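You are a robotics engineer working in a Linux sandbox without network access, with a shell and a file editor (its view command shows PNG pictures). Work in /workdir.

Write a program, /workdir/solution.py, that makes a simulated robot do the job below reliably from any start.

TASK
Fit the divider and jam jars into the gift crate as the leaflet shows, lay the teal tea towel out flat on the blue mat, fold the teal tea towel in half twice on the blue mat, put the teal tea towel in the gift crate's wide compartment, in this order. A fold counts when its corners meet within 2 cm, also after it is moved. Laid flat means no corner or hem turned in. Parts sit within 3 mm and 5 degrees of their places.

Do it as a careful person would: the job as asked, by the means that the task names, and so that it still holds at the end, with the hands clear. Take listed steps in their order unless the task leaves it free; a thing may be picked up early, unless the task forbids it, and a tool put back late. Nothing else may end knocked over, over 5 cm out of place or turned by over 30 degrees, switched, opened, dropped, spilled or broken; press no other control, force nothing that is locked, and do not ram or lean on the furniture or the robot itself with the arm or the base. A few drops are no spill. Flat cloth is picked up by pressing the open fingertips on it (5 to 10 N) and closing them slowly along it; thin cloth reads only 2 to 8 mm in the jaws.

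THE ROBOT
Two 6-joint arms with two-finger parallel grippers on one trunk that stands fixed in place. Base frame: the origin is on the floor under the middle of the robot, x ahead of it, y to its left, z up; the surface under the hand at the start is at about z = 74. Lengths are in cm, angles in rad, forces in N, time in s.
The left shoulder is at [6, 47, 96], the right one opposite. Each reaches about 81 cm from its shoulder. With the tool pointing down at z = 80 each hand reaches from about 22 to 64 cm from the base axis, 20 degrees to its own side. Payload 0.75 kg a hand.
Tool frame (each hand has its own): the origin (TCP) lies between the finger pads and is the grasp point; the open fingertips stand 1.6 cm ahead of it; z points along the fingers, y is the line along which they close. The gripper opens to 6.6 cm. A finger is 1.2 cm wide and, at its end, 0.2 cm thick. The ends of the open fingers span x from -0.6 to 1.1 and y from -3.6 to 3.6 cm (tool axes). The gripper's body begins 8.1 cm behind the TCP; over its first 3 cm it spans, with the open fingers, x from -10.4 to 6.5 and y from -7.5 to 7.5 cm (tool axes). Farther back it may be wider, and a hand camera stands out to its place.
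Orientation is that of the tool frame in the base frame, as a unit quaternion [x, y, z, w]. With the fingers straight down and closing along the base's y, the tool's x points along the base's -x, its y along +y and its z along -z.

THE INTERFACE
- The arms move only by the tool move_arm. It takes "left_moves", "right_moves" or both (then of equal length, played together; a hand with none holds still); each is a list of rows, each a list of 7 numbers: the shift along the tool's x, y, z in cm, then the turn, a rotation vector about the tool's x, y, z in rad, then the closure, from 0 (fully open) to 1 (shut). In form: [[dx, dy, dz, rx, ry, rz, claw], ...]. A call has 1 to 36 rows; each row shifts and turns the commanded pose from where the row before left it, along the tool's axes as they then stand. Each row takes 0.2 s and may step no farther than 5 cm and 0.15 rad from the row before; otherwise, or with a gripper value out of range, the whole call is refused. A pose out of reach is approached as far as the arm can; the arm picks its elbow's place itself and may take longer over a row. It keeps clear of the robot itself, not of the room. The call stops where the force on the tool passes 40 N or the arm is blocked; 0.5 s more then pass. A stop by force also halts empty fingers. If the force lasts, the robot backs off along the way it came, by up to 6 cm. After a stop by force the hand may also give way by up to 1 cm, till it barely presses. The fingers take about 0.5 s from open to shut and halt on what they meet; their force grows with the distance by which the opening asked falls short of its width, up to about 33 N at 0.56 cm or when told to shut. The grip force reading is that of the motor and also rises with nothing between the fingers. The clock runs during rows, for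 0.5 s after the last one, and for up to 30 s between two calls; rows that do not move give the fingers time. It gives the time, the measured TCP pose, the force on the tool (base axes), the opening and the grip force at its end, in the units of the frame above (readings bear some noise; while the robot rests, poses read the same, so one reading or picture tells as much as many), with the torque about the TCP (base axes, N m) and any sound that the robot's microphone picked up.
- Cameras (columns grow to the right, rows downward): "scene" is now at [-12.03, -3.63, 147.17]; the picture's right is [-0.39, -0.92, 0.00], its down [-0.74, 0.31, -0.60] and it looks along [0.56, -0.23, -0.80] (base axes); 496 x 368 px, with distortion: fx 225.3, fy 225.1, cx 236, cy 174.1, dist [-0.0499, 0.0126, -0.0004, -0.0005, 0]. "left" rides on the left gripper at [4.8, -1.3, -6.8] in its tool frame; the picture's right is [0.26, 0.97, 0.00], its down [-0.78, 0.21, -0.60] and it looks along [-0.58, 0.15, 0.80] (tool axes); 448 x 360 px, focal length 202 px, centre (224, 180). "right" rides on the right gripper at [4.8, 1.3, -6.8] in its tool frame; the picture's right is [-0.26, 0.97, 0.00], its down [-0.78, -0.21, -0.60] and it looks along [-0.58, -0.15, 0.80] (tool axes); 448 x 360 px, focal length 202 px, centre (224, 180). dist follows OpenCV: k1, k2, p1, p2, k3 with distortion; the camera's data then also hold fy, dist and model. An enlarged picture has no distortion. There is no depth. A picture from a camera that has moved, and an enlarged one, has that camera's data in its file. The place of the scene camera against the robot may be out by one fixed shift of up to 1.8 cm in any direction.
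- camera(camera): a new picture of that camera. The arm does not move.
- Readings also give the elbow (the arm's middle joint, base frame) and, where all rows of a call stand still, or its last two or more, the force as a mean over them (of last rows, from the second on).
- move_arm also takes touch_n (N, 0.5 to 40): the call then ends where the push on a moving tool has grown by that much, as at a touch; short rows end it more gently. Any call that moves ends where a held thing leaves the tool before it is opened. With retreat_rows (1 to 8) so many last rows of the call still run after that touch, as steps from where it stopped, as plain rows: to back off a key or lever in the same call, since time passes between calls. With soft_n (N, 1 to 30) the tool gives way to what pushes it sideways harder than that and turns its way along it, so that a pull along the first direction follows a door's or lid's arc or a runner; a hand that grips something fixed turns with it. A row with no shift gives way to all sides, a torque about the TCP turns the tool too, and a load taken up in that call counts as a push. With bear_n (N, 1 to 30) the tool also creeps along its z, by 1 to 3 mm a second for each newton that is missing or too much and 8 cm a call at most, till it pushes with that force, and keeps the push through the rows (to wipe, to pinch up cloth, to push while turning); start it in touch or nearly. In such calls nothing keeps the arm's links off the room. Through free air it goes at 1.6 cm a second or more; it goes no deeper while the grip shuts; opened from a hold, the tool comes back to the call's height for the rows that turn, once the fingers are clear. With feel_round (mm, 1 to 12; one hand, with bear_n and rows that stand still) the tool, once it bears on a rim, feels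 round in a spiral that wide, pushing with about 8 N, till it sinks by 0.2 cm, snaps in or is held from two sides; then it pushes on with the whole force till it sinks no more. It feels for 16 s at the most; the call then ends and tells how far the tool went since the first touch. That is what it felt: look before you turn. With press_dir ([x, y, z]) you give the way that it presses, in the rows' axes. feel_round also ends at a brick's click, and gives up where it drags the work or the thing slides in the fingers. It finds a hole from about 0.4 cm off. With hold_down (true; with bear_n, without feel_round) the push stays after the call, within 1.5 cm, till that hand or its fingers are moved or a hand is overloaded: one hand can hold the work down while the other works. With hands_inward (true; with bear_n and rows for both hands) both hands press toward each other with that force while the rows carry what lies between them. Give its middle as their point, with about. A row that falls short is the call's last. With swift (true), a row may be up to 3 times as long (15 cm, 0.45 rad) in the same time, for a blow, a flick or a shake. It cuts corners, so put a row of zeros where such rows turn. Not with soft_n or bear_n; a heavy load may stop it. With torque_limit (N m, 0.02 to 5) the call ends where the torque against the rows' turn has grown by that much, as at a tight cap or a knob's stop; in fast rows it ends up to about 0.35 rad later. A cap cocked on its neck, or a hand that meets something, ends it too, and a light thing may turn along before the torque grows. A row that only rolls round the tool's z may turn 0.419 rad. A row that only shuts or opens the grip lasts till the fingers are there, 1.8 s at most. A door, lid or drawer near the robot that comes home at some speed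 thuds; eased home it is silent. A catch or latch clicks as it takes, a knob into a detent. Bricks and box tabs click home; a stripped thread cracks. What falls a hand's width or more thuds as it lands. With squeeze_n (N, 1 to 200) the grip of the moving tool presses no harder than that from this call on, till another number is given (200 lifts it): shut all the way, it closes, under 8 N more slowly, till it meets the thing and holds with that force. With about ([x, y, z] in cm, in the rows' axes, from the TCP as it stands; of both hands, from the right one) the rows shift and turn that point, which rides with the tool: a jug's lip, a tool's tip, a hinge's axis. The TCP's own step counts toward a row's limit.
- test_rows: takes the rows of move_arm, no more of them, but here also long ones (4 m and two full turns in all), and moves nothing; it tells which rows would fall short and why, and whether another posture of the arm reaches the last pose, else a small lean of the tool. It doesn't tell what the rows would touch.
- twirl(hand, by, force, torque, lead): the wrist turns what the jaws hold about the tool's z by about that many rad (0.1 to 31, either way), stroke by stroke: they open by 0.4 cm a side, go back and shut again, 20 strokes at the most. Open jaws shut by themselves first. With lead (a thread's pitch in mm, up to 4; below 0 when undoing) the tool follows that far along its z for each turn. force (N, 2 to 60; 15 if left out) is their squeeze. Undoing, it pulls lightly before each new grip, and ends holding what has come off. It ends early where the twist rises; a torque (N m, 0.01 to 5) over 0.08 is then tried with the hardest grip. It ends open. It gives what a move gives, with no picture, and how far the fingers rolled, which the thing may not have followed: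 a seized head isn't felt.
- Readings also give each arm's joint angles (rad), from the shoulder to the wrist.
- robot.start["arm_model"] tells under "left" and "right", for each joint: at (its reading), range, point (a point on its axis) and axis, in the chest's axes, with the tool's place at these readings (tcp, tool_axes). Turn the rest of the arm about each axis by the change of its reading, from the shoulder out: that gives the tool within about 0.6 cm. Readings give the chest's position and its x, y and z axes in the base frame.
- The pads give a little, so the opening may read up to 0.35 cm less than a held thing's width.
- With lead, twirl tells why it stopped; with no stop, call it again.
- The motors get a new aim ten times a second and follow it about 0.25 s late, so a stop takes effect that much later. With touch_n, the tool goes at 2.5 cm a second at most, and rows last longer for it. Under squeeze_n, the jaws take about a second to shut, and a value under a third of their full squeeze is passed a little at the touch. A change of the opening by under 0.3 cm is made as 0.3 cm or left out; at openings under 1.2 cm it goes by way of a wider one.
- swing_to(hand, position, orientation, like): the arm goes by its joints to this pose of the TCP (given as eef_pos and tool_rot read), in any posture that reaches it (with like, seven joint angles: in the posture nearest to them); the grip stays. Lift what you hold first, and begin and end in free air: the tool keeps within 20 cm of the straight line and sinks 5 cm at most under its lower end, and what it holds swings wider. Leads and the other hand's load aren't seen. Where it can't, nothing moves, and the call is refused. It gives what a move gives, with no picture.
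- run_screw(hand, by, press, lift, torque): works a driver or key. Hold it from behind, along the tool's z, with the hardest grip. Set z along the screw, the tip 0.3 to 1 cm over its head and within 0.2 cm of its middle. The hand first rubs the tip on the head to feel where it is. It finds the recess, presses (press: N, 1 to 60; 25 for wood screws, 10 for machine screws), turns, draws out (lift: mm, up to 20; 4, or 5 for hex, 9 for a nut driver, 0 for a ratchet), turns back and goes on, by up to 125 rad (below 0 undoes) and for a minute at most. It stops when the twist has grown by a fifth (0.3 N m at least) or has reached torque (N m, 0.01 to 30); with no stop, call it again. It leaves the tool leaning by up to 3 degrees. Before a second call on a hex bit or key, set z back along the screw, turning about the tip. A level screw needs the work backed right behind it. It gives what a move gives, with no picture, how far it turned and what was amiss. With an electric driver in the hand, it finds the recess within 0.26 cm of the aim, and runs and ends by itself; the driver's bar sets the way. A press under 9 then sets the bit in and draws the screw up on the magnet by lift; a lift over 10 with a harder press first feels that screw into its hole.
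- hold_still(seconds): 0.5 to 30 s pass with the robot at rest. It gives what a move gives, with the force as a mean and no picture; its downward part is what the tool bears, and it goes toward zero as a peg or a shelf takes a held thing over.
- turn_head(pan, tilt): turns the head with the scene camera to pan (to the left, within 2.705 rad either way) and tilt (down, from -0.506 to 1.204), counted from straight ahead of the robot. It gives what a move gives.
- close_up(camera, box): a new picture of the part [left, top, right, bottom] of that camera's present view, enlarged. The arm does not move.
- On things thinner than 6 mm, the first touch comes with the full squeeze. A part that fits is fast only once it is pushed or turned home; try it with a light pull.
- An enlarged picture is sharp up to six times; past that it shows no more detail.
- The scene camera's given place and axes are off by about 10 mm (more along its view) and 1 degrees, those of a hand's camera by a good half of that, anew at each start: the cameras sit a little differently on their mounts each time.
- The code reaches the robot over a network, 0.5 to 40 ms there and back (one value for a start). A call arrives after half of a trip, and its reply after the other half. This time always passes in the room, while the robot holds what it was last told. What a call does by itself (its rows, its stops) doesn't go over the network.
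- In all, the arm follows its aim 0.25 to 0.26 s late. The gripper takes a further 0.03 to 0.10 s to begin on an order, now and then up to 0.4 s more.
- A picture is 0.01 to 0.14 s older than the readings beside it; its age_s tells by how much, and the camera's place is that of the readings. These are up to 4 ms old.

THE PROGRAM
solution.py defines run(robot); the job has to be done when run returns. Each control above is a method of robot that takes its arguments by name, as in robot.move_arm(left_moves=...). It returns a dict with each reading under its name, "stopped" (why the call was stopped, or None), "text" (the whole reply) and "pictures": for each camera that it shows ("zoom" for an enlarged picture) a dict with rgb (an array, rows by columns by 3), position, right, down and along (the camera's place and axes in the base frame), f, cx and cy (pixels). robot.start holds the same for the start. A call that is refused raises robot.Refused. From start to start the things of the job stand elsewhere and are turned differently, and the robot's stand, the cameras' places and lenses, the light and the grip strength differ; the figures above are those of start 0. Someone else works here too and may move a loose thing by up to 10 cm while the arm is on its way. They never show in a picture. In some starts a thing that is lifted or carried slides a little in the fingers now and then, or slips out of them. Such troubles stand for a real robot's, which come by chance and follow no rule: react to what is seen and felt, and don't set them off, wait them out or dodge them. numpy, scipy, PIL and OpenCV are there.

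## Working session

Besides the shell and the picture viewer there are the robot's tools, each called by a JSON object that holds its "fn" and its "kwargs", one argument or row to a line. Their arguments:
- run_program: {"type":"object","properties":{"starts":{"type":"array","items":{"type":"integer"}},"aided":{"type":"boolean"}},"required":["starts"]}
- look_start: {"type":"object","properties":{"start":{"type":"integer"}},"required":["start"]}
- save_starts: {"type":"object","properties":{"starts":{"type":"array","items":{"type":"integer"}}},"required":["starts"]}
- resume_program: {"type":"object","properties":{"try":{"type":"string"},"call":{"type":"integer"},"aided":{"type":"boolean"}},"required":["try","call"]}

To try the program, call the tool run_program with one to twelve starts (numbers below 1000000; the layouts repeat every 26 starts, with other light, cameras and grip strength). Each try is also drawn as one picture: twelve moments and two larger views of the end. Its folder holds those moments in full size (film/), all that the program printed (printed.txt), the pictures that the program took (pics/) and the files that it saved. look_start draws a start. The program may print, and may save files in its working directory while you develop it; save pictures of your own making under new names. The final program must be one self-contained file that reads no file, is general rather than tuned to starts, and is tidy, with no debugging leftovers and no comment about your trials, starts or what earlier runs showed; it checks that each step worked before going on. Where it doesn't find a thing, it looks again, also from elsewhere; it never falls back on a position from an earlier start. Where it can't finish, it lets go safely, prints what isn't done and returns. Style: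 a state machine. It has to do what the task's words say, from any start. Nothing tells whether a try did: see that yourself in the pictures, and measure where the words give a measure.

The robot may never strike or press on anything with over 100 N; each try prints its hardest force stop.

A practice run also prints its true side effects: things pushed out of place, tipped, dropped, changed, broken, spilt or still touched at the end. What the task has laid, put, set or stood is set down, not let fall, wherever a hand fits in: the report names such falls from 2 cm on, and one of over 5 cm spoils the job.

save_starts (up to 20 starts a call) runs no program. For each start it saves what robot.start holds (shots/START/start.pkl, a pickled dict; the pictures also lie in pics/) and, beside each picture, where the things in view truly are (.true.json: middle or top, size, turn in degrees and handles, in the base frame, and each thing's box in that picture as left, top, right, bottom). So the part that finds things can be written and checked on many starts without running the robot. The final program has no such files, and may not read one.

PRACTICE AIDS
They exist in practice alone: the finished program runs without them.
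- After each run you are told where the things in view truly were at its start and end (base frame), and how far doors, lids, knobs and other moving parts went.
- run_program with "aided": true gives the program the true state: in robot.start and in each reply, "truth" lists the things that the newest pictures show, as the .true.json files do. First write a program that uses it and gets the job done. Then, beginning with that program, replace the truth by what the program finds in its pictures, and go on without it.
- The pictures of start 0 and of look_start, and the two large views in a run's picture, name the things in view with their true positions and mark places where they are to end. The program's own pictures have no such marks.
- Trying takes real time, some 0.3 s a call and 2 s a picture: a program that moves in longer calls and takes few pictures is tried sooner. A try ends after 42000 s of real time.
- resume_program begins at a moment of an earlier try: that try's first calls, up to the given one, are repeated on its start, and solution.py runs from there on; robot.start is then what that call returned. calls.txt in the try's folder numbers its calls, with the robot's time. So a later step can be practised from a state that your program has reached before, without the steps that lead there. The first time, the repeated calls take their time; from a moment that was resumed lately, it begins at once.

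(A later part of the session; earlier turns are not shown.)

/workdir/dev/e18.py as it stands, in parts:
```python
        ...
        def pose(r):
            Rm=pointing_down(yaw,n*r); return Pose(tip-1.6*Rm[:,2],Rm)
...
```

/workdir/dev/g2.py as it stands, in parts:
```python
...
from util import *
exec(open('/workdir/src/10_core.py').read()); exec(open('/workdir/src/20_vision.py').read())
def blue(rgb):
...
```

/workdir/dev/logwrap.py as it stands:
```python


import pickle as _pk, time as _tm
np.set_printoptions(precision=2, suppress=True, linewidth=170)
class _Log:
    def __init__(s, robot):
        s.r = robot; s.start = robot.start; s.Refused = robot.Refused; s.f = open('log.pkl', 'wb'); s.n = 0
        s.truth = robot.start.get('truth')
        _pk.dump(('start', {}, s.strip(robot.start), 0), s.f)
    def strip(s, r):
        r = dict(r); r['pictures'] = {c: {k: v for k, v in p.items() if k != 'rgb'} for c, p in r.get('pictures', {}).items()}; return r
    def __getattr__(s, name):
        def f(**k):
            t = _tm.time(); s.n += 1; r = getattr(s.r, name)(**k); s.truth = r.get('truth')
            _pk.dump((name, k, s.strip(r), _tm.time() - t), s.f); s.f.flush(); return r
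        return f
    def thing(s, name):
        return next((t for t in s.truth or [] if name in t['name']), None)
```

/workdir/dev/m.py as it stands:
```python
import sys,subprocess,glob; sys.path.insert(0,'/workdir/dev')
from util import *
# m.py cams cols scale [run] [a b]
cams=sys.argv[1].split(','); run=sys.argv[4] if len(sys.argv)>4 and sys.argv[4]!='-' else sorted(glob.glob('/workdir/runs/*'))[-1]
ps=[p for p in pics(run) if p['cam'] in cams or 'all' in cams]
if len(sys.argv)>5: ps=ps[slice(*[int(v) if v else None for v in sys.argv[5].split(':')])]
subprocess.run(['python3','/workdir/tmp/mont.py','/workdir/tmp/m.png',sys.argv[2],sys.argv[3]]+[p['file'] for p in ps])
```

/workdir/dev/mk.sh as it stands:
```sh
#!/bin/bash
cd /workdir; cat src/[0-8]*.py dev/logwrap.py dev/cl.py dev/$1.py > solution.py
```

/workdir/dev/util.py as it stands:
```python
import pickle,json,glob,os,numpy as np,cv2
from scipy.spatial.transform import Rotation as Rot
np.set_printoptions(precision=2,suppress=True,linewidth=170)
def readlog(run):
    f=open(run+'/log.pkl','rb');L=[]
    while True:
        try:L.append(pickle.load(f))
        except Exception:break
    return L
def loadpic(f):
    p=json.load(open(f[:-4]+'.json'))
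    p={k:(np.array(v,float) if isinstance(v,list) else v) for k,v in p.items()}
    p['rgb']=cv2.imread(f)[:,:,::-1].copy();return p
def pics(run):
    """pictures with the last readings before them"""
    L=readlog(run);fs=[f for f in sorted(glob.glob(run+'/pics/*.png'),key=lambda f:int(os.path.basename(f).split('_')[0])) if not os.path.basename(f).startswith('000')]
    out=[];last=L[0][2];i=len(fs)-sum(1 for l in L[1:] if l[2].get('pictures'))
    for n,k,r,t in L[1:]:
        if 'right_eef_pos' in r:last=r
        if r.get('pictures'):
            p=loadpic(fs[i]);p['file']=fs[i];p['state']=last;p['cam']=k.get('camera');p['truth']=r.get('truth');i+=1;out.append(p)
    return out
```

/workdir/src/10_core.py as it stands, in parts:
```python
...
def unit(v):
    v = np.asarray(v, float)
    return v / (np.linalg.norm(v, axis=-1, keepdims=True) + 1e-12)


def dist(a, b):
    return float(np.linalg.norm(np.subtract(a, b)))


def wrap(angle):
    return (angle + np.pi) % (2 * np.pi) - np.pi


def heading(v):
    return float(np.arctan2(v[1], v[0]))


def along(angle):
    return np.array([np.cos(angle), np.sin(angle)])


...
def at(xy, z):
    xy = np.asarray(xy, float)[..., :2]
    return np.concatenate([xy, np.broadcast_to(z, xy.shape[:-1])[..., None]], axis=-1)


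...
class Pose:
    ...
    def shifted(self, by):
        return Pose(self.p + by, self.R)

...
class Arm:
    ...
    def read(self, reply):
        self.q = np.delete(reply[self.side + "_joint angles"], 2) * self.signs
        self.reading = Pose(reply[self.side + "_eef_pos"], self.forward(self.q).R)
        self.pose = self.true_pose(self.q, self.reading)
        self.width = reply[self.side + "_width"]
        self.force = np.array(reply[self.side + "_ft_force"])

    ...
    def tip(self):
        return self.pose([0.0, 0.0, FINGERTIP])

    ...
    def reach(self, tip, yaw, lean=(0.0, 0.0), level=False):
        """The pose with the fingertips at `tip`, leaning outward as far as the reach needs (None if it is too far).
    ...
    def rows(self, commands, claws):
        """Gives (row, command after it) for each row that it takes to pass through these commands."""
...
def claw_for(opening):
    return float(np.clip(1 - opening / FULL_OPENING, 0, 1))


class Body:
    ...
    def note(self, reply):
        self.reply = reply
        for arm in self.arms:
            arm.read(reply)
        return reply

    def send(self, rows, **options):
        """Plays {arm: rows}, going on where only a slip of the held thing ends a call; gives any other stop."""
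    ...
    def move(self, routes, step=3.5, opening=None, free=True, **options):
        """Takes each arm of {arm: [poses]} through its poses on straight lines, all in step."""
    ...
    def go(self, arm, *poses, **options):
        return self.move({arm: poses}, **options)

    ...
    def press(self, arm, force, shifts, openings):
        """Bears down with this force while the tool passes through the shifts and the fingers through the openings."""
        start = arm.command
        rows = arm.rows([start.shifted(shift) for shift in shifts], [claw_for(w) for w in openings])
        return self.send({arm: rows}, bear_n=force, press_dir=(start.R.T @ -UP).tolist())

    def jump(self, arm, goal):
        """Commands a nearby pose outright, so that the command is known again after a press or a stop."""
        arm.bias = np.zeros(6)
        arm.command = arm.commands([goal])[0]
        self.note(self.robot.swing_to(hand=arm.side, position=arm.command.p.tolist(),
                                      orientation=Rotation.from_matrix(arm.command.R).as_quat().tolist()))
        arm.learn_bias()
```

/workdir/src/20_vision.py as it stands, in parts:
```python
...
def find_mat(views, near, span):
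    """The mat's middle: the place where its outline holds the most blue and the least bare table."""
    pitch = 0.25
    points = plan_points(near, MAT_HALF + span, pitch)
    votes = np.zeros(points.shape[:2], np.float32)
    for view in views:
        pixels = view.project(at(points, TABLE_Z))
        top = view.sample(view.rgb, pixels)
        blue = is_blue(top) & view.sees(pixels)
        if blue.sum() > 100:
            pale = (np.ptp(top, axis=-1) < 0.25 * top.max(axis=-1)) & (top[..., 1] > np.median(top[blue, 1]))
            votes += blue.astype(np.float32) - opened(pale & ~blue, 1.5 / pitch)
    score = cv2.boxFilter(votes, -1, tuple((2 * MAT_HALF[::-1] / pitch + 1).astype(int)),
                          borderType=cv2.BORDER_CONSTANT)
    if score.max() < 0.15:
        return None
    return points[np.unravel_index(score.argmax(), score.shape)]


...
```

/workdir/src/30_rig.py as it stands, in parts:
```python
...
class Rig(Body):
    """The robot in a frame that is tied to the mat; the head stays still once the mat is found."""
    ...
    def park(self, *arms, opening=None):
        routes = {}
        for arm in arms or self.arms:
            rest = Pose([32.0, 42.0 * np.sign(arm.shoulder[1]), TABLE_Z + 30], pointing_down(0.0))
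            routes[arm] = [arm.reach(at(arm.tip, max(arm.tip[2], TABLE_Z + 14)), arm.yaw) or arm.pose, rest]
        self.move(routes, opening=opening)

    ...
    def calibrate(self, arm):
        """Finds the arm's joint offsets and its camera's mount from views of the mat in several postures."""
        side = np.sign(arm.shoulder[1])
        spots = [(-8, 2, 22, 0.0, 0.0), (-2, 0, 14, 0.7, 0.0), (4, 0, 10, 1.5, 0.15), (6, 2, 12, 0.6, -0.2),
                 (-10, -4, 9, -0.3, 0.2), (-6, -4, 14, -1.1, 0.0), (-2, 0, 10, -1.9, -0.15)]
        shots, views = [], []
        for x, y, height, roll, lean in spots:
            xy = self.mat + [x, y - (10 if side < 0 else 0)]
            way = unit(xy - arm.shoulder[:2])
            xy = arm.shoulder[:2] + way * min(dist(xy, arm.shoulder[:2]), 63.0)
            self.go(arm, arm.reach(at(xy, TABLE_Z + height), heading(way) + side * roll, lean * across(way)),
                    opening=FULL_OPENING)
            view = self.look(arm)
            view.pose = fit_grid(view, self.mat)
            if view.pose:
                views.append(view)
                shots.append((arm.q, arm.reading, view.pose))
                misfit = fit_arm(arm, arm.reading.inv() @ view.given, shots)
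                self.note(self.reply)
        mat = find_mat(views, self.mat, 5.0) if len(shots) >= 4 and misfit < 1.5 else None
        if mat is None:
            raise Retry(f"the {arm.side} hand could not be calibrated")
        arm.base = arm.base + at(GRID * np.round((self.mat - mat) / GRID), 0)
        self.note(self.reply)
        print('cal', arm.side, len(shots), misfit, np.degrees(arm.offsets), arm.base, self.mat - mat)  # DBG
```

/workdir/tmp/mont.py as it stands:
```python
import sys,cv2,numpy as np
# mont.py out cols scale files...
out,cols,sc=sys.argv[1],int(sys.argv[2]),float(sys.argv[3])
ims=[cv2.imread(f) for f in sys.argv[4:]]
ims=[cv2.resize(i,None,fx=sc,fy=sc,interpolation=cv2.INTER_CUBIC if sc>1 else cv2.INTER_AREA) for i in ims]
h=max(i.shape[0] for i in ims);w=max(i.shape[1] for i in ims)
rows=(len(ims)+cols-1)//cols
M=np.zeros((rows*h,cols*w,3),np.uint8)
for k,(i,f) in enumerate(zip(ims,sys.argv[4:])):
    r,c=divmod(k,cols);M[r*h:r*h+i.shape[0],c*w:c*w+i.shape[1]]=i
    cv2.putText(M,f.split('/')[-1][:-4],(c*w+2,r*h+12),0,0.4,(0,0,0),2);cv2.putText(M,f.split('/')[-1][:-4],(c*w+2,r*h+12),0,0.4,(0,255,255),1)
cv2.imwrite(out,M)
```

{"fn": "run_program", "kwargs": {
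  "starts": [0,5,2]
}}

```text
start 0: the program ran to its end; ended at 80 s after 44 calls; force stops 0; side effects: none; picture: runs/036_start0/film.png
truly, at the start (base frame, cm): crate divider middle [51.5, -46.5, 77.0], turned 170.0 degrees; strawberry jam jar middle [39.1, -49.0, 78.0], turned 170.0 degrees; quince jam jar middle [44.8, -54.3, 78.0], turned 170.0 degrees; gooseberry jam jar middle [40.6, -40.1, 78.0], turned 170.0 degrees; rhubarb jam jar middle [47.7, -37.0, 78.0], turned 170.0 degrees; blackberry jam jar middle [46.2, -45.6, 78.0], turned 170.0 degrees; teal tea towel middle [45.3, 19.8, 75.5], its own corners [[56.1, 5.2, 74.1], [66.2, 19.0, 74.1], [25.9, 18.1, 74.1], [34.6, 8.8, 74.1]], 37% lying open; blue mat top [45.0, -7.0, 74.0], turned -90.0 degrees; gift crate's wide compartment top [45.5, -45.5, 74.6], turned 170.0 degrees; gift crate middle [49.0, -46.1, 76.1], turned 170.0 degrees
truly, at the end (base frame, cm): crate divider middle [51.5, -46.5, 77.0], turned 170.0 degrees; strawberry jam jar middle [39.1, -49.0, 78.0], turned 170.0 degrees; quince jam jar middle [44.8, -54.3, 78.0], turned 170.0 degrees; gooseberry jam jar middle [40.6, -40.1, 78.0], turned 170.0 degrees; rhubarb jam jar middle [47.7, -37.0, 78.0], turned 170.0 degrees; blackberry jam jar middle [46.2, -45.6, 78.0], turned 170.0 degrees; teal tea towel middle [45.3, 19.8, 75.5], its own corners [[56.1, 5.2, 74.1], [66.2, 19.0, 74.1], [25.9, 18.1, 74.1], [34.6, 8.8, 74.1]], 37% lying open; blue mat top [45.0, -7.0, 74.0], turned -90.0 degrees; gift crate's wide compartment top [45.5, -45.5, 74.6], turned 170.0 degrees; gift crate middle [49.0, -46.1, 76.1], turned 170.0 degrees
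mat [45.5 -7.5]
cal left 7 0.26097549744786186 [-0.42  0.06 -0.12  1.51  0.02  1.34] [ 0.45 -0.58 -0.08] [ 0.25 -0.25]
cal right 7 0.20747504721694734 [-0.02  0.08 -0.07 -0.2   1.18  2.02] [ 0.86  3.59 -0.07] [2.25 4.75]
[ 0.02  0.08  0.05 -0.    0.01  0.01] [36.37 -6.14 80.88]
[ 0.07  0.01 -0.01 -0.01  0.04  0.02] [43.83 -1.97 79.06]
[ 0.1   0.01 -0.08 -0.05  0.04  0.  ] [36.29 -6.13 79.85]
[ 0.05  0.05  0.01 -0.03  0.   -0.01] [44.11 -2.1  79.86]

start 5: the program ran to its end; ended at 80 s after 44 calls; force stops 0; side effects: none; picture: runs/036_start5/film.png
truly, at the start (base frame, cm): crate divider middle [48.3, -49.6, 77.0], turned -99.0 degrees; strawberry jam jar middle [50.9, -62.0, 78.0], turned -99.0 degrees; quince jam jar middle [56.1, -56.3, 78.0], turned -99.0 degrees; gooseberry jam jar middle [42.0, -60.6, 78.0], turned -99.0 degrees; rhubarb jam jar middle [38.8, -53.5, 78.0], turned -99.0 degrees; blackberry jam jar middle [47.5, -54.9, 78.0], turned -99.0 degrees; teal tea towel middle [44.6, 22.6, 75.5], its own corners [[52.3, 6.1, 74.1], [65.0, 17.6, 74.1], [25.3, 25.0, 74.1], [32.0, 13.9, 74.1]], 37% lying open; blue mat top [45.0, -7.0, 74.0], turned -90.0 degrees; gift crate's wide compartment top [47.3, -55.6, 74.6], turned -99.0 degrees; gift crate middle [47.9, -52.1, 76.1], turned -99.0 degrees
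truly, at the end (base frame, cm): crate divider middle [48.3, -49.6, 77.0], turned -99.0 degrees; strawberry jam jar middle [50.9, -62.0, 78.0], turned -99.0 degrees; quince jam jar middle [56.1, -56.3, 78.0], turned -99.0 degrees; gooseberry jam jar middle [42.0, -60.6, 78.0], turned -99.0 degrees; rhubarb jam jar middle [38.8, -53.5, 78.0], turned -99.0 degrees; blackberry jam jar middle [47.5, -54.9, 78.0], turned -99.0 degrees; teal tea towel middle [44.6, 22.6, 75.5], its own corners [[52.3, 6.1, 74.1], [65.0, 17.6, 74.1], [25.3, 25.0, 74.1], [32.0, 13.9, 74.1]], 37% lying open; blue mat top [45.0, -7.0, 74.0], turned -90.0 degrees; gift crate's wide compartment top [47.3, -55.6, 74.6], turned -99.0 degrees; gift crate middle [47.9, -52.1, 76.1], turned -99.0 degrees
mat [44.   -6.25]
cal left 7 0.639972719985451 [ 0.28 -0.26 -0.01 -1.93 -1.14  4.03] [-1.13  1.23  0.01] [ 0.25 -0.5 ]
cal right 7 0.441094200778773 [ 0.12 -0.09 -0.26  0.76  2.1   0.39] [-0.24  0.47 -0.03] [ 0.25 -0.25]
[ 0.01  0.07  0.12 -0.1   0.04  0.06] [36.37 -6.34 80.8 ]
[-0.03  0.19 -0.25 -0.16  0.04  0.08] [43.94 -2.09 79.7 ]
[-0.21  0.34 -0.08 -0.15  0.11 -0.07] [36.21 -6.41 79.9 ]
[ 0.09 -0.1  -0.01 -0.02 -0.01 -0.01] [44.09 -1.69 80.05]

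start 2: the program ran to its end; ended at 79 s after 44 calls; force stops 0; side effects: none; picture: runs/036_start2/film.png
truly, at the start (base frame, cm): crate divider middle [50.6, -40.5, 77.0], turned -5.0 degrees; strawberry jam jar middle [62.7, -37.0, 78.0], turned -5.0 degrees; quince jam jar middle [56.6, -32.2, 78.0], turned -5.0 degrees; gooseberry jam jar middle [62.0, -45.9, 78.0], turned -5.0 degrees; rhubarb jam jar middle [55.2, -49.7, 78.0], turned -5.0 degrees; blackberry jam jar middle [55.9, -40.9, 78.0], turned -5.0 degrees; teal tea towel middle [47.5, 28.4, 75.5], its own corners [[52.0, 10.7, 74.1], [66.6, 19.8, 74.1], [28.9, 34.3, 74.1], [33.5, 22.2, 74.1]], 37% lying open; blue mat top [45.0, 3.0, 74.0], turned -90.0 degrees; gift crate's wide compartment top [56.7, -41.0, 74.6], turned -5.0 degrees; gift crate middle [53.1, -40.7, 76.1], turned -5.0 degrees
truly, at the end (base frame, cm): crate divider middle [50.6, -40.5, 77.0], turned -5.0 degrees; strawberry jam jar middle [62.7, -37.0, 78.0], turned -5.0 degrees; quince jam jar middle [56.6, -32.2, 78.0], turned -5.0 degrees; gooseberry jam jar middle [62.0, -45.9, 78.0], turned -5.0 degrees; rhubarb jam jar middle [55.2, -49.7, 78.0], turned -5.0 degrees; blackberry jam jar middle [55.9, -40.9, 78.0], turned -5.0 degrees; teal tea towel middle [47.5, 28.4, 75.5], its own corners [[52.0, 10.7, 74.1], [66.6, 19.8, 74.1], [28.9, 34.3, 74.1], [33.5, 22.2, 74.1]], 37% lying open; blue mat top [45.0, 3.0, 74.0], turned -90.0 degrees; gift crate's wide compartment top [56.7, -41.0, 74.6], turned -5.0 degrees; gift crate middle [53.1, -40.7, 76.1], turned -5.0 degrees
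mat [43.5  4.5]
cal left 7 0.5505469703432415 [-0.7  -0.09  0.11  1.87  1.47 -1.95] [-0.94  1.42  0.01] [-1.75  1.75]
cal right 7 0.5450061401435248 [ 0.5   0.   -0.26 -1.3   0.06  0.57] [-1.56  1.56 -0.21] [-1.75  0.25]
[-0.13  0.06  0.26  0.02  0.02  0.04] [36.18 -6.49 80.62]
[ 0.07  0.07 -0.06 -0.06 -0.04 -0.01] [44.01 -1.81 79.31]
[-0.14  0.17 -0.16 -0.15  0.05 -0.  ] [36.09 -6.24 80.02]
[ 0.22  0.01  0.07  0.02 -0.02  0.  ] [44.38 -1.79 80.09]
```

```bash
cd /workdir; python3 - <<'EOF'
s=open('src/30_rig.py').read()
s=s.replace('''        spots = [(-8, 2, 22, 0.0, 0.0), (-2''','''        spots = [(-20, 4, 28, 0.8, 0.0), (-8, 2, 20, 0.0, 0.0), (-2''')
open('src/30_rig.py','w').write(s)
s=open('src/20_vision.py').read()
s=s.replace('''    return points[np.unravel_index(score.argmax(), score.shape)]
''','''    score -= 0.0003 * np.linalg.norm(points - near, axis=-1)
    return points[np.unravel_index(score.argmax(), score.shape)]
''')
open('src/20_vision.py','w').write(s)
EOF
cat > dev/cl.py <<'EOF'
perp=across
class X:
    def __init__(s,robot):
        s.r=_Log(robot); s.b=Rig(s.r); s.L,s.R=s.b.arms
        s.L.offsets=np.radians([-0.42,0.06,-0.12,1.51,0.02,1.34]); s.L.base=np.array([-.05,-.08,-.08])
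        s.R.offsets=np.radians([-0.02,0.08,-0.07,-0.2,1.18,2.02]); s.R.base=np.array([.36,.09,-.07]); s.b.note(s.b.reply)
        for a in s.b.arms: a.claw=claw_for(a.width) if a.width>1 else 1.; s.b.jump(a,a.pose)
    def home(s): s.b.park()
    def T(s,box=[160,100,330,230]):
        s.r.close_up(camera='scene',box=box); s.t=s.r.thing('towel'); s.c=np.array(s.t['own_corners']); return s.c
    def hand(s,a): s.r.close_up(camera=a.side,box=[84,20,364,244])
def cc(s,tag='',box=[160,100,330,230]):
    s.T(box); t=s.t; print(s.r.n,tag,'w',s.L.width,s.R.width,'top',t['top_z'],t['lies_open'],s.c.tolist()); return s.c[:,:2]
def tool(arm,tip,yaw,level=True,extra=(0,0)):
    P=arm.reach(np.array(tip,float),yaw,np.array(extra),level)
    if P is None: print('unreachable',arm.side,tip,yaw); raise Retry
    return P
def hover(s,arm,P,opening,h=.9):
    b=s.b; far=dist(arm.pose.p,P.p)>10
    b.go(arm,*([P.shifted([0,0,8])] if far else []),P.shifted([0,0,3]),opening=opening)
    b.go(arm,P.shifted([0,0,h]),step=1); return arm.pose.p-P.p
def cpinch(s,arm,C,d,yaw,w=4,inset=1.4,force=5,travel=None,roll=.015,n=12,lift=2):
    travel=w if travel is None else travel
    G=C+d*(inset+travel); Q=tool(arm,at(G,74.1),yaw,extra=d*roll)
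    yo=Q.R[:,1]*np.sign(Q.R[:,1]@at(d,0))
    P=Q.shifted(at(-d*travel,0)+yo*w/2); e=hover(s,arm,P,w)
    k=np.r_[np.zeros(7),np.arange(1,n+1)/n,1,1]
    st=s.b.press(arm,force,[at(Q.p-P.p,0)*t for t in k],w*(1-k)); e1=arm.pose.p-Q.p
    s.b.jump(arm,Q.shifted([0,0,lift])); print(' pinch',arm.side,arm.width,e,e1,arm.pose.p-Q.p,st or '')
    if arm.width<.1: raise Retry
    return G
def smooth(s,arm,out,w=4.5,force=3,n=12,up=5):
    k=np.r_[np.zeros(5),np.arange(1,n+1)/n,1]; p0=arm.pose
    st=s.b.press(arm,force,[at(out,0)*w/2*t for t in k],w*k); e=arm.pose.p-p0.p-at(out,0)*w/2
    s.b.jump(arm,arm.pose.shifted([0,0,up])); print(' smooth',arm.side,e,st or '')
def pair(s,keys,span,ya,step=2.5):
    """keys: (x,y,h,angle of the line R->L); ya: tool yaws relative to that line"""
    ro={a:[tool(a,at(np.array([x,y])+sg*span/2*along(t),74.1+h),t+ya[a],level=h<3) for x,y,h,t in keys] for a,sg in((s.L,1),(s.R,-1))}
    st=s.b.move(ro,step=step)
    if st: print('STOP',st[:100])
def release(s,outs,w=5,n=8,up=5):
    b=s.b; k=np.arange(1,n+1)/n
    b.send({a:a.rows([a.command.shifted(at(o,0)*w/2*t) for t in k],[claw_for(w*t) for t in k]) for a,o in outs.items()})
    b.move({a:[a.pose.shifted(at(o*.5,1.5)),a.pose.shifted(at(o*.5,up))] for a,o in outs.items()},step=1)
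EOF
dev/mk.sh e22
```

```text
(no output)
```

{"fn": "resume_program", "kwargs": {
  "try": "runs/011_start0",
  "call": 75,
  "aided": true
}}

```text
start 0: the program ran to its end; ended at 160 s after 30 calls; force stops 0; side effects: none; picture: runs/037_start0/film.png
truly, at the start (base frame, cm): crate divider middle [51.5, -46.5, 77.0], turned 170.0 degrees; strawberry jam jar middle [39.1, -49.0, 78.0], turned 170.0 degrees; quince jam jar middle [44.8, -54.3, 78.0], turned 170.0 degrees; gooseberry jam jar middle [40.6, -40.1, 78.0], turned 170.0 degrees; rhubarb jam jar middle [47.7, -37.0, 78.0], turned 170.0 degrees; blackberry jam jar middle [46.2, -45.6, 78.0], turned 170.0 degrees; teal tea towel middle [45.3, 19.8, 75.5], its own corners [[56.1, 5.2, 74.1], [66.2, 19.0, 74.1], [25.9, 18.1, 74.1], [34.6, 8.8, 74.1]], 37% lying open; blue mat top [45.0, -7.0, 74.0], turned -90.0 degrees; gift crate's wide compartment top [45.5, -45.5, 74.6], turned 170.0 degrees; gift crate middle [49.0, -46.1, 76.1], turned 170.0 degrees
truly, at the end (base frame, cm): crate divider middle [51.5, -46.5, 77.0], turned 170.0 degrees; strawberry jam jar middle [39.1, -49.0, 78.0], turned 170.0 degrees; quince jam jar middle [44.8, -54.3, 78.0], turned 170.0 degrees; gooseberry jam jar middle [40.6, -40.1, 78.0], turned 170.0 degrees; rhubarb jam jar middle [47.7, -37.0, 78.0], turned 170.0 degrees; blackberry jam jar middle [46.2, -45.6, 78.0], turned 170.0 degrees; teal tea towel middle [42.2, -3.0, 74.4], its own corners [[29.6, 10.0, 74.9], [41.7, -19.3, 74.3], [36.4, -20.2, 74.1], [27.9, 11.7, 74.1]], 48% lying open; blue mat top [45.0, -7.0, 74.0], turned -90.0 degrees; gift crate's wide compartment top [45.5, -45.5, 74.6], turned 170.0 degrees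; gift crate middle [49.0, -46.1, 76.1], turned 170.0 degrees
3  w 4.03 3.96 top 75.4 0.98 [[61.3, 15.4, 74.6], [28.1, 14.5, 74.1], [31.8, -30.2, 74.1], [64.8, -28.2, 74.1]]
 pinch left 0.22 [ 0.01 -0.14  0.78] [1.39 0.14 0.4 ] [-0.28  0.2   0.76] 
8  w 0.22 3.96 top 76.7 0.96 [[57.0, 12.3, 74.1], [29.3, 15.4, 74.1], [31.9, -29.8, 74.1], [64.8, -28.1, 74.1]]
 pinch right 0.22 [-0.    0.4   1.56] [-0.51  1.87  0.45] [-0.11 -0.31  0.82] 
13 held w 0.22 0.22 top 76.7 0.92 [[56.9, 12.4, 74.1], [32.5, 12.0, 74.1], [30.9, -28.2, 74.1], [63.8, -27.3, 74.1]]
24.366930005745598
15 hang w 0.22 0.22 top 120.2 0.1 [[31.4, 10.2, 117.2], [32.5, -14.8, 116.7], [39.1, -17.2, 79.2], [30.8, 13.0, 76.8]]
17 half w 0.22 0.22 top 96.0 0.48 [[51.9, 10.5, 93.1], [53.2, -15.4, 92.8], [40.4, -18.5, 74.1], [30.5, 11.9, 74.1]]
19 over w 0.22 0.22 top 78.3 0.46 [[34.5, 8.5, 74.8], [43.8, -16.1, 74.5], [39.2, -19.5, 74.1], [30.5, 11.9, 74.1]]
 smooth left [ 0.57 -0.19 -0.57] 
 smooth right [ 0.52  1.14 -0.82] 
30 rel w 4.5 4.54 top 77.1 0.48 [[29.6, 10.0, 74.9], [41.7, -19.3, 74.3], [36.4, -20.2, 74.1], [27.9, 11.7, 74.1]]
```

```bash
cd /workdir; python3 dev/m.py all 4 0.6
```

```text
(no output)
```

View /workdir/tmp/m.png

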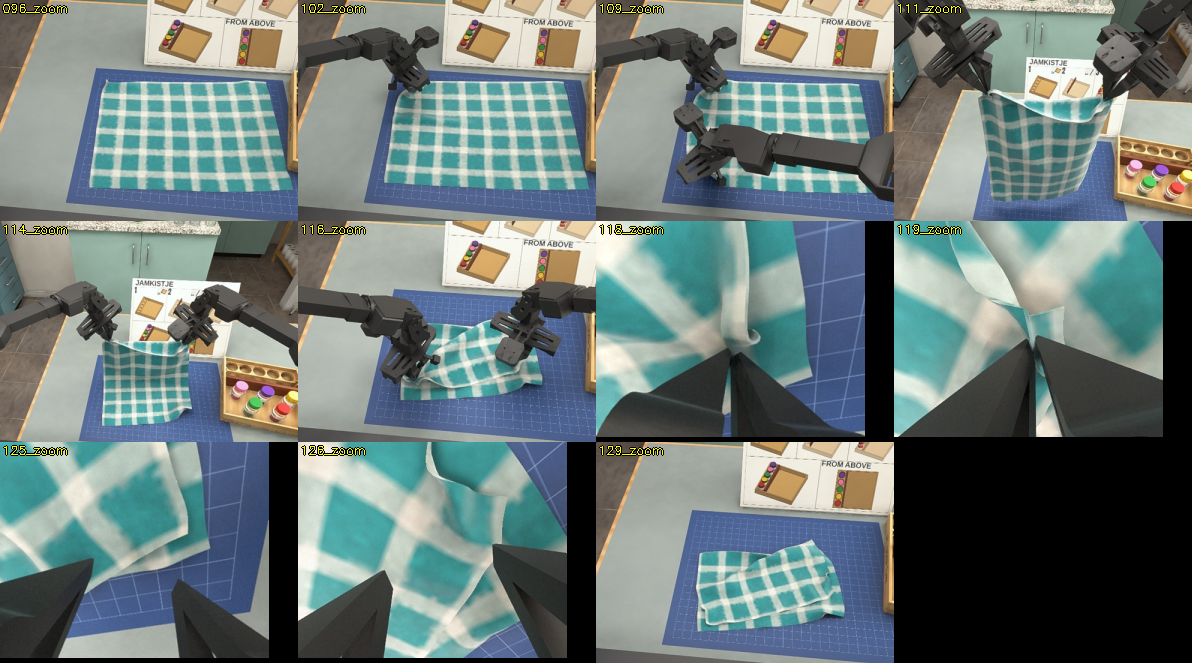

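```bash
cd /workdir; cat >> dev/cl.py <<'EOF'
def pair(s,keys,span,ya,step=2.5,lean=.7):
    """keys: (x,y,h,angle of the line R->L,hang 0..1)"""
    ro={a:[tool(a,at(np.array([x,y])+sg*span/2*along(t),74.1+h),t+ya[a]*(1-u),level=h<3,extra=-sg*along(t)*lean*u) for x,y,h,t,u in keys] for a,sg in((s.L,1),(s.R,-1))}
    st=s.b.move(ro,step=step)
    if st: print('STOP',st[:100])
EOF
cat > dev/e22.py <<'EOF'
def run(robot):
    x=X(robot); b=x.b; L,R=b.arms
    W=[150,20,370,220]
    c=cc(x)
    e=unit(c[0]-c[1]); m=-perp(e); t=heading(e)
    dL,dR=unit(m-e),unit(m+e); ya={L:-np.pi/4,R:np.pi/4}
    pl=cpinch(x,L,c[0],dL,t+ya[L]); c=cc(x); pr=cpinch(x,R,c[1],dR,t+ya[R]); cc(x,'held')
    mid=(pl+pr)/2; H=np.pi/2; span=25.3; Y=-3
    pair(x,[(*(mid+3*m),10,t,0),(42,2,25,.5,.5),(36,0,36,1.1,1),(28,Y,44,H,1)],span,ya); cc(x,'hang',W)
    pair(x,[(26,Y,43,H,1),(30,Y,40,H,1),(40,Y,34,H,1),(56,Y,20,H,1)],span,ya,step=1.5); c=cc(x,'half',W)
    e=unit(c[3]-c[2]); m=-perp(e); t=heading(e); g=(c[2]+c[3])/2+4.8*m
    pair(x,[(*(g+15*m),17,t,.9),(*(g+6*m),11,t,.5),(*(g+1.5*m),5,t,.1),(*g,1.5,t,0)],span,ya,step=1.5); cc(x,'over')
    pair(x,[(*g,.7,t,0)],span,ya,step=1)
    x.hand(L); x.hand(R)
    smooth(x,L,unit(e-m)); smooth(x,R,unit(-e-m)); x.hand(L); x.hand(R); x.home(); cc(x,'rel')
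EOF
dev/mk.sh e22
```

```text
(no output)
```

{"fn": "resume_program", "kwargs": {
  "try": "runs/011_start0",
  "call": 75,
  "aided": true
}}

```text
start 0: the program ran to its end; ended at 162 s after 30 calls; force stops 0; side effects: none; picture: runs/038_start0/film.png
truly, at the start (base frame, cm): crate divider middle [51.5, -46.5, 77.0], turned 170.0 degrees; strawberry jam jar middle [39.1, -49.0, 78.0], turned 170.0 degrees; quince jam jar middle [44.8, -54.3, 78.0], turned 170.0 degrees; gooseberry jam jar middle [40.6, -40.1, 78.0], turned 170.0 degrees; rhubarb jam jar middle [47.7, -37.0, 78.0], turned 170.0 degrees; blackberry jam jar middle [46.2, -45.6, 78.0], turned 170.0 degrees; teal tea towel middle [45.3, 19.8, 75.5], its own corners [[56.1, 5.2, 74.1], [66.2, 19.0, 74.1], [25.9, 18.1, 74.1], [34.6, 8.8, 74.1]], 37% lying open; blue mat top [45.0, -7.0, 74.0], turned -90.0 degrees; gift crate's wide compartment top [45.5, -45.5, 74.6], turned 170.0 degrees; gift crate middle [49.0, -46.1, 76.1], turned 170.0 degrees
truly, at the end (base frame, cm): crate divider middle [51.5, -46.5, 77.0], turned 170.0 degrees; strawberry jam jar middle [39.1, -49.0, 78.0], turned 170.0 degrees; quince jam jar middle [44.8, -54.3, 78.0], turned 170.0 degrees; gooseberry jam jar middle [40.6, -40.1, 78.0], turned 170.0 degrees; rhubarb jam jar middle [47.7, -37.0, 78.0], turned 170.0 degrees; blackberry jam jar middle [46.2, -45.6, 78.0], turned 170.0 degrees; teal tea towel middle [38.6, -3.8, 74.3], its own corners [[31.6, 12.3, 74.7], [30.5, -19.5, 74.3], [25.0, -18.2, 74.1], [29.6, 14.8, 74.1]], 51% lying open; blue mat top [45.0, -7.0, 74.0], turned -90.0 degrees; gift crate's wide compartment top [45.5, -45.5, 74.6], turned 170.0 degrees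; gift crate middle [49.0, -46.1, 76.1], turned 170.0 degrees
3  w 4.03 3.96 top 75.4 0.98 [[61.3, 15.4, 74.6], [28.1, 14.5, 74.1], [31.8, -30.2, 74.1], [64.8, -28.2, 74.1]]
 pinch left 0.22 [ 0.01 -0.14  0.78] [1.36 0.09 0.4 ] [-0.28  0.19  0.77] 
8  w 0.22 3.96 top 76.7 0.96 [[57.1, 12.2, 74.1], [29.4, 15.5, 74.1], [32.0, -29.7, 74.1], [64.9, -28.0, 74.1]]
 pinch right 0.22 [0.08 0.31 1.29] [-0.57  1.98  0.45] [-0.15 -0.3   0.77] 
13 held w 0.22 0.22 top 76.7 0.92 [[57.0, 12.3, 74.1], [31.5, 11.9, 74.1], [31.0, -28.5, 74.1], [63.8, -27.3, 74.1]]
15 hang w 0.22 0.22 top 122.9 0.1 [[27.9, 7.1, 119.4], [27.1, -16.1, 117.2], [30.7, -17.8, 78.5], [31.2, 13.4, 79.5]]
17 half w 0.22 0.22 top 97.6 0.59 [[55.7, 7.2, 94.3], [54.9, -16.2, 92.0], [29.1, -18.8, 74.1], [32.5, 14.4, 74.1]]
19 over w 0.22 0.22 top 77.7 0.5 [[35.4, 8.8, 74.5], [34.9, -17.4, 74.6], [28.4, -18.7, 74.1], [32.5, 14.3, 74.1]]
 smooth left [ 0.3  -0.35 -0.62] 
 smooth right [ 0.73  0.75 -0.55] 
30 rel w 4.54 4.46 top 76.2 0.51 [[31.6, 12.3, 74.7], [30.5, -19.5, 74.3], [25.0, -18.2, 74.1], [29.6, 14.8, 74.1]]
```

```bash
cd /workdir; python3 dev/m.py all 4 0.6 - 3:
```

```text
(no output)
```

View /workdir/tmp/m.png

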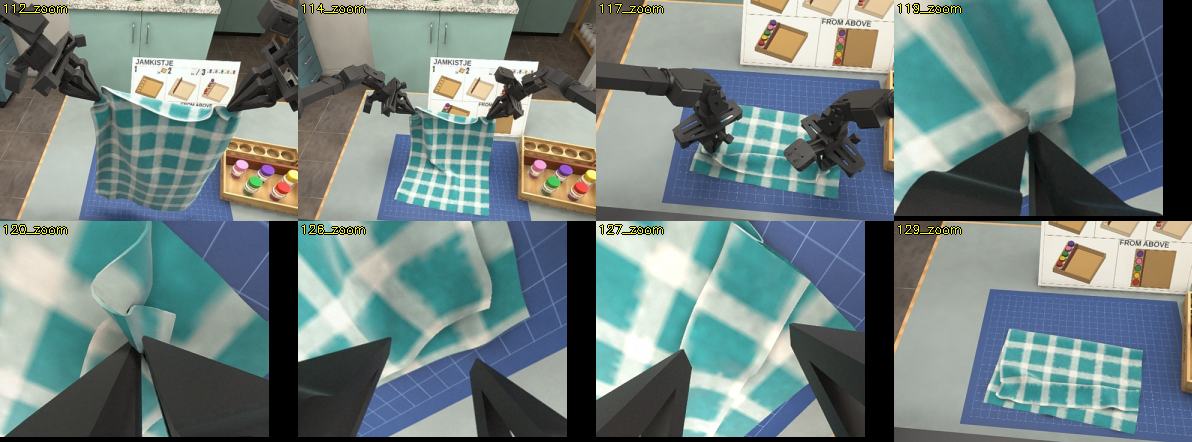

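```bash
cd /workdir; cat >> dev/cl.py <<'EOF'
def gather(s,arm,xy,yaw,w=5,force=5,n=14,lift=0,shift=(0,0),w1=0):
    """xy: where the lowest edge of the fingertips bears"""
    Q=tool(arm,at(xy,74.1),yaw); ex=Q.R[:,0]; lo=np.interp(ex[2],[-.06,.06],[1.1,-.6])
    Q=tool(arm,at(xy,74.1)-ex*lo,yaw); e=hover(s,arm,Q,w)
    k=np.r_[np.zeros(7),np.arange(1,n+1)/n,1,1]
    st=s.b.press(arm,force,[at(shift,0)*t for t in k],w+(w1-w)*k); e1=arm.pose.p-Q.p
    s.b.jump(arm,arm.pose.shifted([0,0,1.2+lift])); print(' gather',arm.side,arm.width,e,e1,round(ex[2],2),st or '')
    return Q
EOF
cat > dev/e28.py <<'EOF'
def run(robot):
    x=X(robot); b=x.b; L,R=b.arms; B=[150,100,330,230]
    c0=cc(x,box=B); print(x.t['corners'])
    for dx,f,w in((.3,5,5),(1.2,5,5),(2.,9,5),(.8,9,5)):
        c0=x.T(B)[:,:2]; u=unit(c0[0]+c0[1]-c0[2]-c0[3]); n=-perp(u); lo=(c0[0]+c0[3])/2; print('top-lower',((c0[1]+c0[2])/2-lo)@n)
        Q=gather(x,R,lo+n*dx,heading(n),w,f); c=x.T(B)[:,:2]; x.hand(R); print(dx,f,'along',(c-c0)@u,'across',(c-c0)@n)
        k=np.r_[np.zeros(5),np.arange(1,13)/12,1]; b.press(R,f,[np.zeros(3)]*len(k),w*k); b.jump(R,R.pose.shifted([0,0,6])); c=x.T(B)[:,:2]; x.hand(R); print('  after',(c-c0)@u,(c-c0)@n)
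EOF
dev/mk.sh e28
```

```text
(no output)
```

{"fn": "resume_program", "kwargs": {
  "try": "runs/021_start0",
  "call": 123,
  "aided": true
}}

```text
start 0: the program ran to its end; ended at 242 s after 47 calls; force stops 0; side effects: none; picture: runs/039_start0/film.png
truly, at the start (base frame, cm): crate divider middle [51.5, -46.5, 77.0], turned 170.0 degrees; strawberry jam jar middle [39.1, -49.0, 78.0], turned 170.0 degrees; quince jam jar middle [44.8, -54.3, 78.0], turned 170.0 degrees; gooseberry jam jar middle [40.6, -40.1, 78.0], turned 170.0 degrees; rhubarb jam jar middle [47.7, -37.0, 78.0], turned 170.0 degrees; blackberry jam jar middle [46.2, -45.6, 78.0], turned 170.0 degrees; teal tea towel middle [45.3, 19.8, 75.5], its own corners [[56.1, 5.2, 74.1], [66.2, 19.0, 74.1], [25.9, 18.1, 74.1], [34.6, 8.8, 74.1]], 37% lying open; blue mat top [45.0, -7.0, 74.0], turned -90.0 degrees; gift crate's wide compartment top [45.5, -45.5, 74.6], turned 170.0 degrees; gift crate middle [49.0, -46.1, 76.1], turned 170.0 degrees
truly, at the end (base frame, cm): crate divider middle [51.5, -46.5, 77.0], turned 170.0 degrees; quince jam jar middle [44.8, -54.3, 78.0], turned 170.0 degrees; rhubarb jam jar middle [47.7, -37.0, 78.0], turned 170.0 degrees; teal tea towel middle [41.6, 6.3, 74.4], its own corners [[30.6, 25.0, 74.1], [30.8, 23.4, 74.6], [32.4, -11.6, 74.1], [33.6, -14.0, 74.1]], 47% lying open; blue mat top [45.0, -7.0, 74.0], turned -90.0 degrees
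3  w 3.96 4.03 top 75.7 0.51 [[32.9, 27.7, 74.7], [34.7, 28.1, 74.6], [36.5, -17.1, 74.3], [36.5, -17.6, 74.1]]
[[49.3, 28.8, 74.2], [32.9, 27.7, 74.7], [36.5, -17.6, 74.1], [52.9, -16.3, 74.1]]
top-lower 0.9252052736544022
 gather right 0.22 [ 0.12 -0.08  1.03] [0.41 0.11 0.19] -0.35 
0.3 5 along [-0.19 -2.64  2.    1.05] across [-0.21 -2.76 -1.58 -0.84]
  after [-0.96 -3.42  0.87  0.02] [-0.76 -3.11 -1.15 -0.4 ]
top-lower -0.6367276802815897
 gather right 0.36 [-0.01 -0.11  0.65] [0.52 0.48 0.15] -0.31 
1.2 5 along [-1.61 -1.71  3.06  2.13] across [-1.14 -1.15 -1.74 -1.42]
  after [-0.65 -0.75  3.49  2.45] [-0.66 -0.67 -2.01 -1.59]
top-lower -0.8485889504242582
 gather right 0.36 [-0.06  0.05  0.88] [0.56 0.8  0.04] -0.37 
2.0 9 along [-1.23 -0.57  1.12  1.03] across [-1.17 -0.53 -0.34 -0.44]
  after [-0.94 -0.28  1.43  1.34] [-1.06 -0.42 -0.52 -0.62]
top-lower -0.4742197940221022
 gather right 0.0 [-0.02 -0.04  1.46] [ 0.05 -0.07 -0.11] -0.33 
0.8 9 along [0. 0. 0. 0.] across [0. 0. 0. 0.]
  after [0. 0. 0. 0.] [0. 0. 0. 0.]
```

```bash
cd /workdir; python3 dev/m.py right 4 0.6
```

```text
(no output)
```

View /workdir/tmp/m.png

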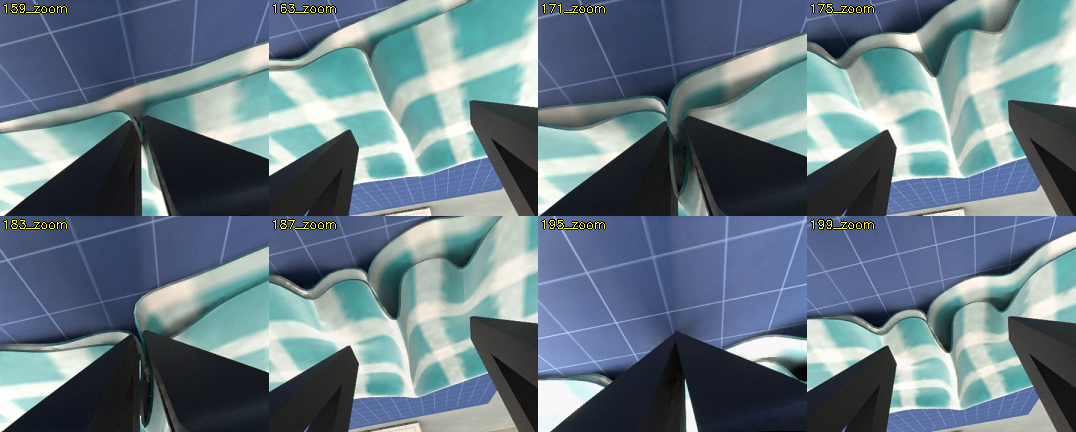

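```bash
cd /workdir; cat >> dev/cl.py <<'EOF'
def pr(s,keys,span,step=2.5,**o):
    """keys: (x,y,h,angle of the line R->L,roll: tips trail toward -x of the pair, inward lean)"""
    ro={}
    for a,sg in((s.L,1),(s.R,-1)):
        ro[a]=[tool(a,at(np.array([x,y])+sg*span/2*along(t),74.1+h),t+s.ya[a],level=True,extra=perp(along(t))*roll) for x,y,h,t,roll in keys]
    st=s.b.move(ro,step=step,**o)
    if st: print('STOP',st[:100])
def slip_off(s,arms,out,w=2.5,n=5):
    """open with the lower finger staying put, then draw the fingers off"""
    b=s.b; k=np.arange(1,n+1)/n; rows={}
    for a in arms:
        y=a.command.R[:,1]; y=y*np.sign(y@at(-out,1)); rows[a]=a.rows([a.command.shifted(y*w/2*t) for t in k],[claw_for(w*t) for t in k])
    b.send(rows)
    b.move({a:[a.pose.shifted(at(out*2.5,.8)),a.pose.shifted(at(out*4,3)),a.pose.shifted(at(out*4,8))] for a in arms},step=1)
def midfold(x,far,near,pf,pn,w,Y,xh,half,W=[150,20,370,220],ff=5,fn=5):
    L,R=x.L,x.R; b=x.b; d=unit(pf-pn); yaw=heading(d); c0=x.T()[:,:2]; u=perp(d)
    gather(x,far,pf,yaw,w,ff); c=x.T()[:,:2]; x.hand(far); print('  along',(c-c0)@u,'across',(c-c0)@d)
    x.adj(c,c0) if hasattr(x,'adj') else 0
    gather(x,near,pn,yaw,w,fn); c=x.T()[:,:2]; x.hand(near); print('  along',(c-c0)@u,'across',(c-c0)@d)
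    t=heading(L.tip-R.tip); x.ya={a:wrap(yaw-t) for a in (L,R)}; span=dist(L.tip[:2],R.tip[:2])+.3; mid=(L.tip+R.tip)[:2]/2; H=np.pi/2; h=half-w/2
    print('span',span)
    pr(x,[(*mid,h*.5,t,0),(*(mid*.7+.3*np.array([xh,Y])),h+2,.8*t+.2*H,0),(xh,Y,h+3,H,0),(xh-5,Y,h+2,H,0)],span); cc(x,'hang',W)
    pr(x,[(xh-3,Y,h,H,0),(xh+4,Y,h-4,H,.1),(xh+h*.6,Y,h*.5,H,.3),(xh+h-2,Y,3,H,.5),(xh+h,Y,.8,H,.5)],span,step=1.5); cc(x,'down')
    slip_off(x,(L,R),along(0)); x.home(); return cc(x,'rel')
EOF
cat > dev/e29.py <<'EOF'
def run(robot):
    x=X(robot); b=x.b; L,R=b.arms
    c=cc(x); f=(c[0]+c[3])/2; n=(c[1]+c[2])/2; d=unit(f-n)
    c=midfold(x,R,L,f-4.5*d,n+1*d,5,-5,31,22.5)
EOF
dev/mk.sh e29
```

```text
(no output)
```

{"fn": "resume_program", "kwargs": {
  "try": "runs/011_start0",
  "call": 75,
  "aided": true
}}

```text
start 0: the program crashed; ended at 132 s after 16 calls; force stops 0; side effects: jc towel is still touched; picture: runs/040_start0/film.png
truly, at the start (base frame, cm): crate divider middle [51.5, -46.5, 77.0], turned 170.0 degrees; strawberry jam jar middle [39.1, -49.0, 78.0], turned 170.0 degrees; quince jam jar middle [44.8, -54.3, 78.0], turned 170.0 degrees; gooseberry jam jar middle [40.6, -40.1, 78.0], turned 170.0 degrees; rhubarb jam jar middle [47.7, -37.0, 78.0], turned 170.0 degrees; blackberry jam jar middle [46.2, -45.6, 78.0], turned 170.0 degrees; teal tea towel middle [45.3, 19.8, 75.5], its own corners [[56.1, 5.2, 74.1], [66.2, 19.0, 74.1], [25.9, 18.1, 74.1], [34.6, 8.8, 74.1]], 37% lying open; blue mat top [45.0, -7.0, 74.0], turned -90.0 degrees; gift crate's wide compartment top [45.5, -45.5, 74.6], turned 170.0 degrees; gift crate middle [49.0, -46.1, 76.1], turned 170.0 degrees
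truly, at the end (base frame, cm): crate divider middle [51.5, -46.5, 77.0], turned 170.0 degrees; strawberry jam jar middle [39.1, -49.0, 78.0], turned 170.0 degrees; quince jam jar middle [44.8, -54.3, 78.0], turned 170.0 degrees; gooseberry jam jar middle [40.6, -40.1, 78.0], turned 170.0 degrees; teal tea towel middle [46.3, -6.2, 74.2], its own corners [[59.4, 17.8, 74.3], [26.4, 11.2, 74.1], [32.4, -28.6, 74.1], [65.7, -25.9, 74.1]], 94% lying open; blue mat top [45.0, -7.0, 74.0], turned -90.0 degrees; jam gift leaflet middle [78.0, -15.4, 87.3], turned -90.0 degrees; gift crate middle [49.0, -46.1, 76.1], turned 170.0 degrees
3  w 4.03 3.96 top 75.4 0.98 [[61.3, 15.4, 74.6], [28.1, 14.5, 74.1], [31.8, -30.2, 74.1], [64.8, -28.2, 74.1]]
 gather right 0.0 [ 0.03 -0.09  0.98] [ 0.95  0.19 -0.03] -0.48 
  along [1.91 0.01 0.32 2.82] across [-0.12 -0.3   1.92  1.93]
 gather left 0.22 [-0.03 -0.03  0.81] [ 0.29 -0.57  0.13] -0.44 
  along [ 2.48 -3.22  1.57  2.26] across [-1.79 -1.84  0.67  1.  ]
span 28.48785498991703
unreachable left [ 33.66 -18.45  96.1 ] 0.9774566597443659
Traceback (most recent call last):
  File "solution.py", line 621, in run
    c=midfold(x,R,L,f-4.5*d,n+1*d,5,-5,31,22.5)
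  File "solution.py", line 615, in midfold
    pr(x,[(*mid,h*.5,t,0),(*(mid*.7+.3*np.array([xh,Y])),h+2,.8*t+.2*H,0),(xh,Y,h+3,H,0),(xh-5,Y,h+2,H,0)],span); cc(x,'hang',W)
    ~~^^^^^^^^^^^^^^^^^^^^^^^^^^^^^^^^^^^^^^^^^^^^^^^^^^^^^^^^^^^^^^^^^^^^^^^^^^^^^^^^^^^^^^^^^^^^^^^^^^^^^^^^^^
  File "solution.py", line 598, in pr
    ro[a]=[tool(a,at(np.array([x,y])+sg*span/2*along(t),74.1+h),t+s.ya[a],level=True,extra=perp(along(t))*roll) for x,y,h,t,roll in keys]
           ~~~~^^^^^^^^^^^^^^^^^^^^^^^^^^^^^^^^^^^^^^^^^^^^^^^^^^^^^^^^^^^^^^^^^^^^^^^^^^^^^^^^^^^^^^^^^^^^^^^^
  File "solution.py", line 552, in tool
    if P is None: print('unreachable',arm.side,tip,yaw); raise Retry
                                                         ^^^^^^^^^^^
<run_path>.Retry
```

```bash
cd /workdir; python3 dev/m.py all 4 0.6 - 2:
```

```text
(no output)
```

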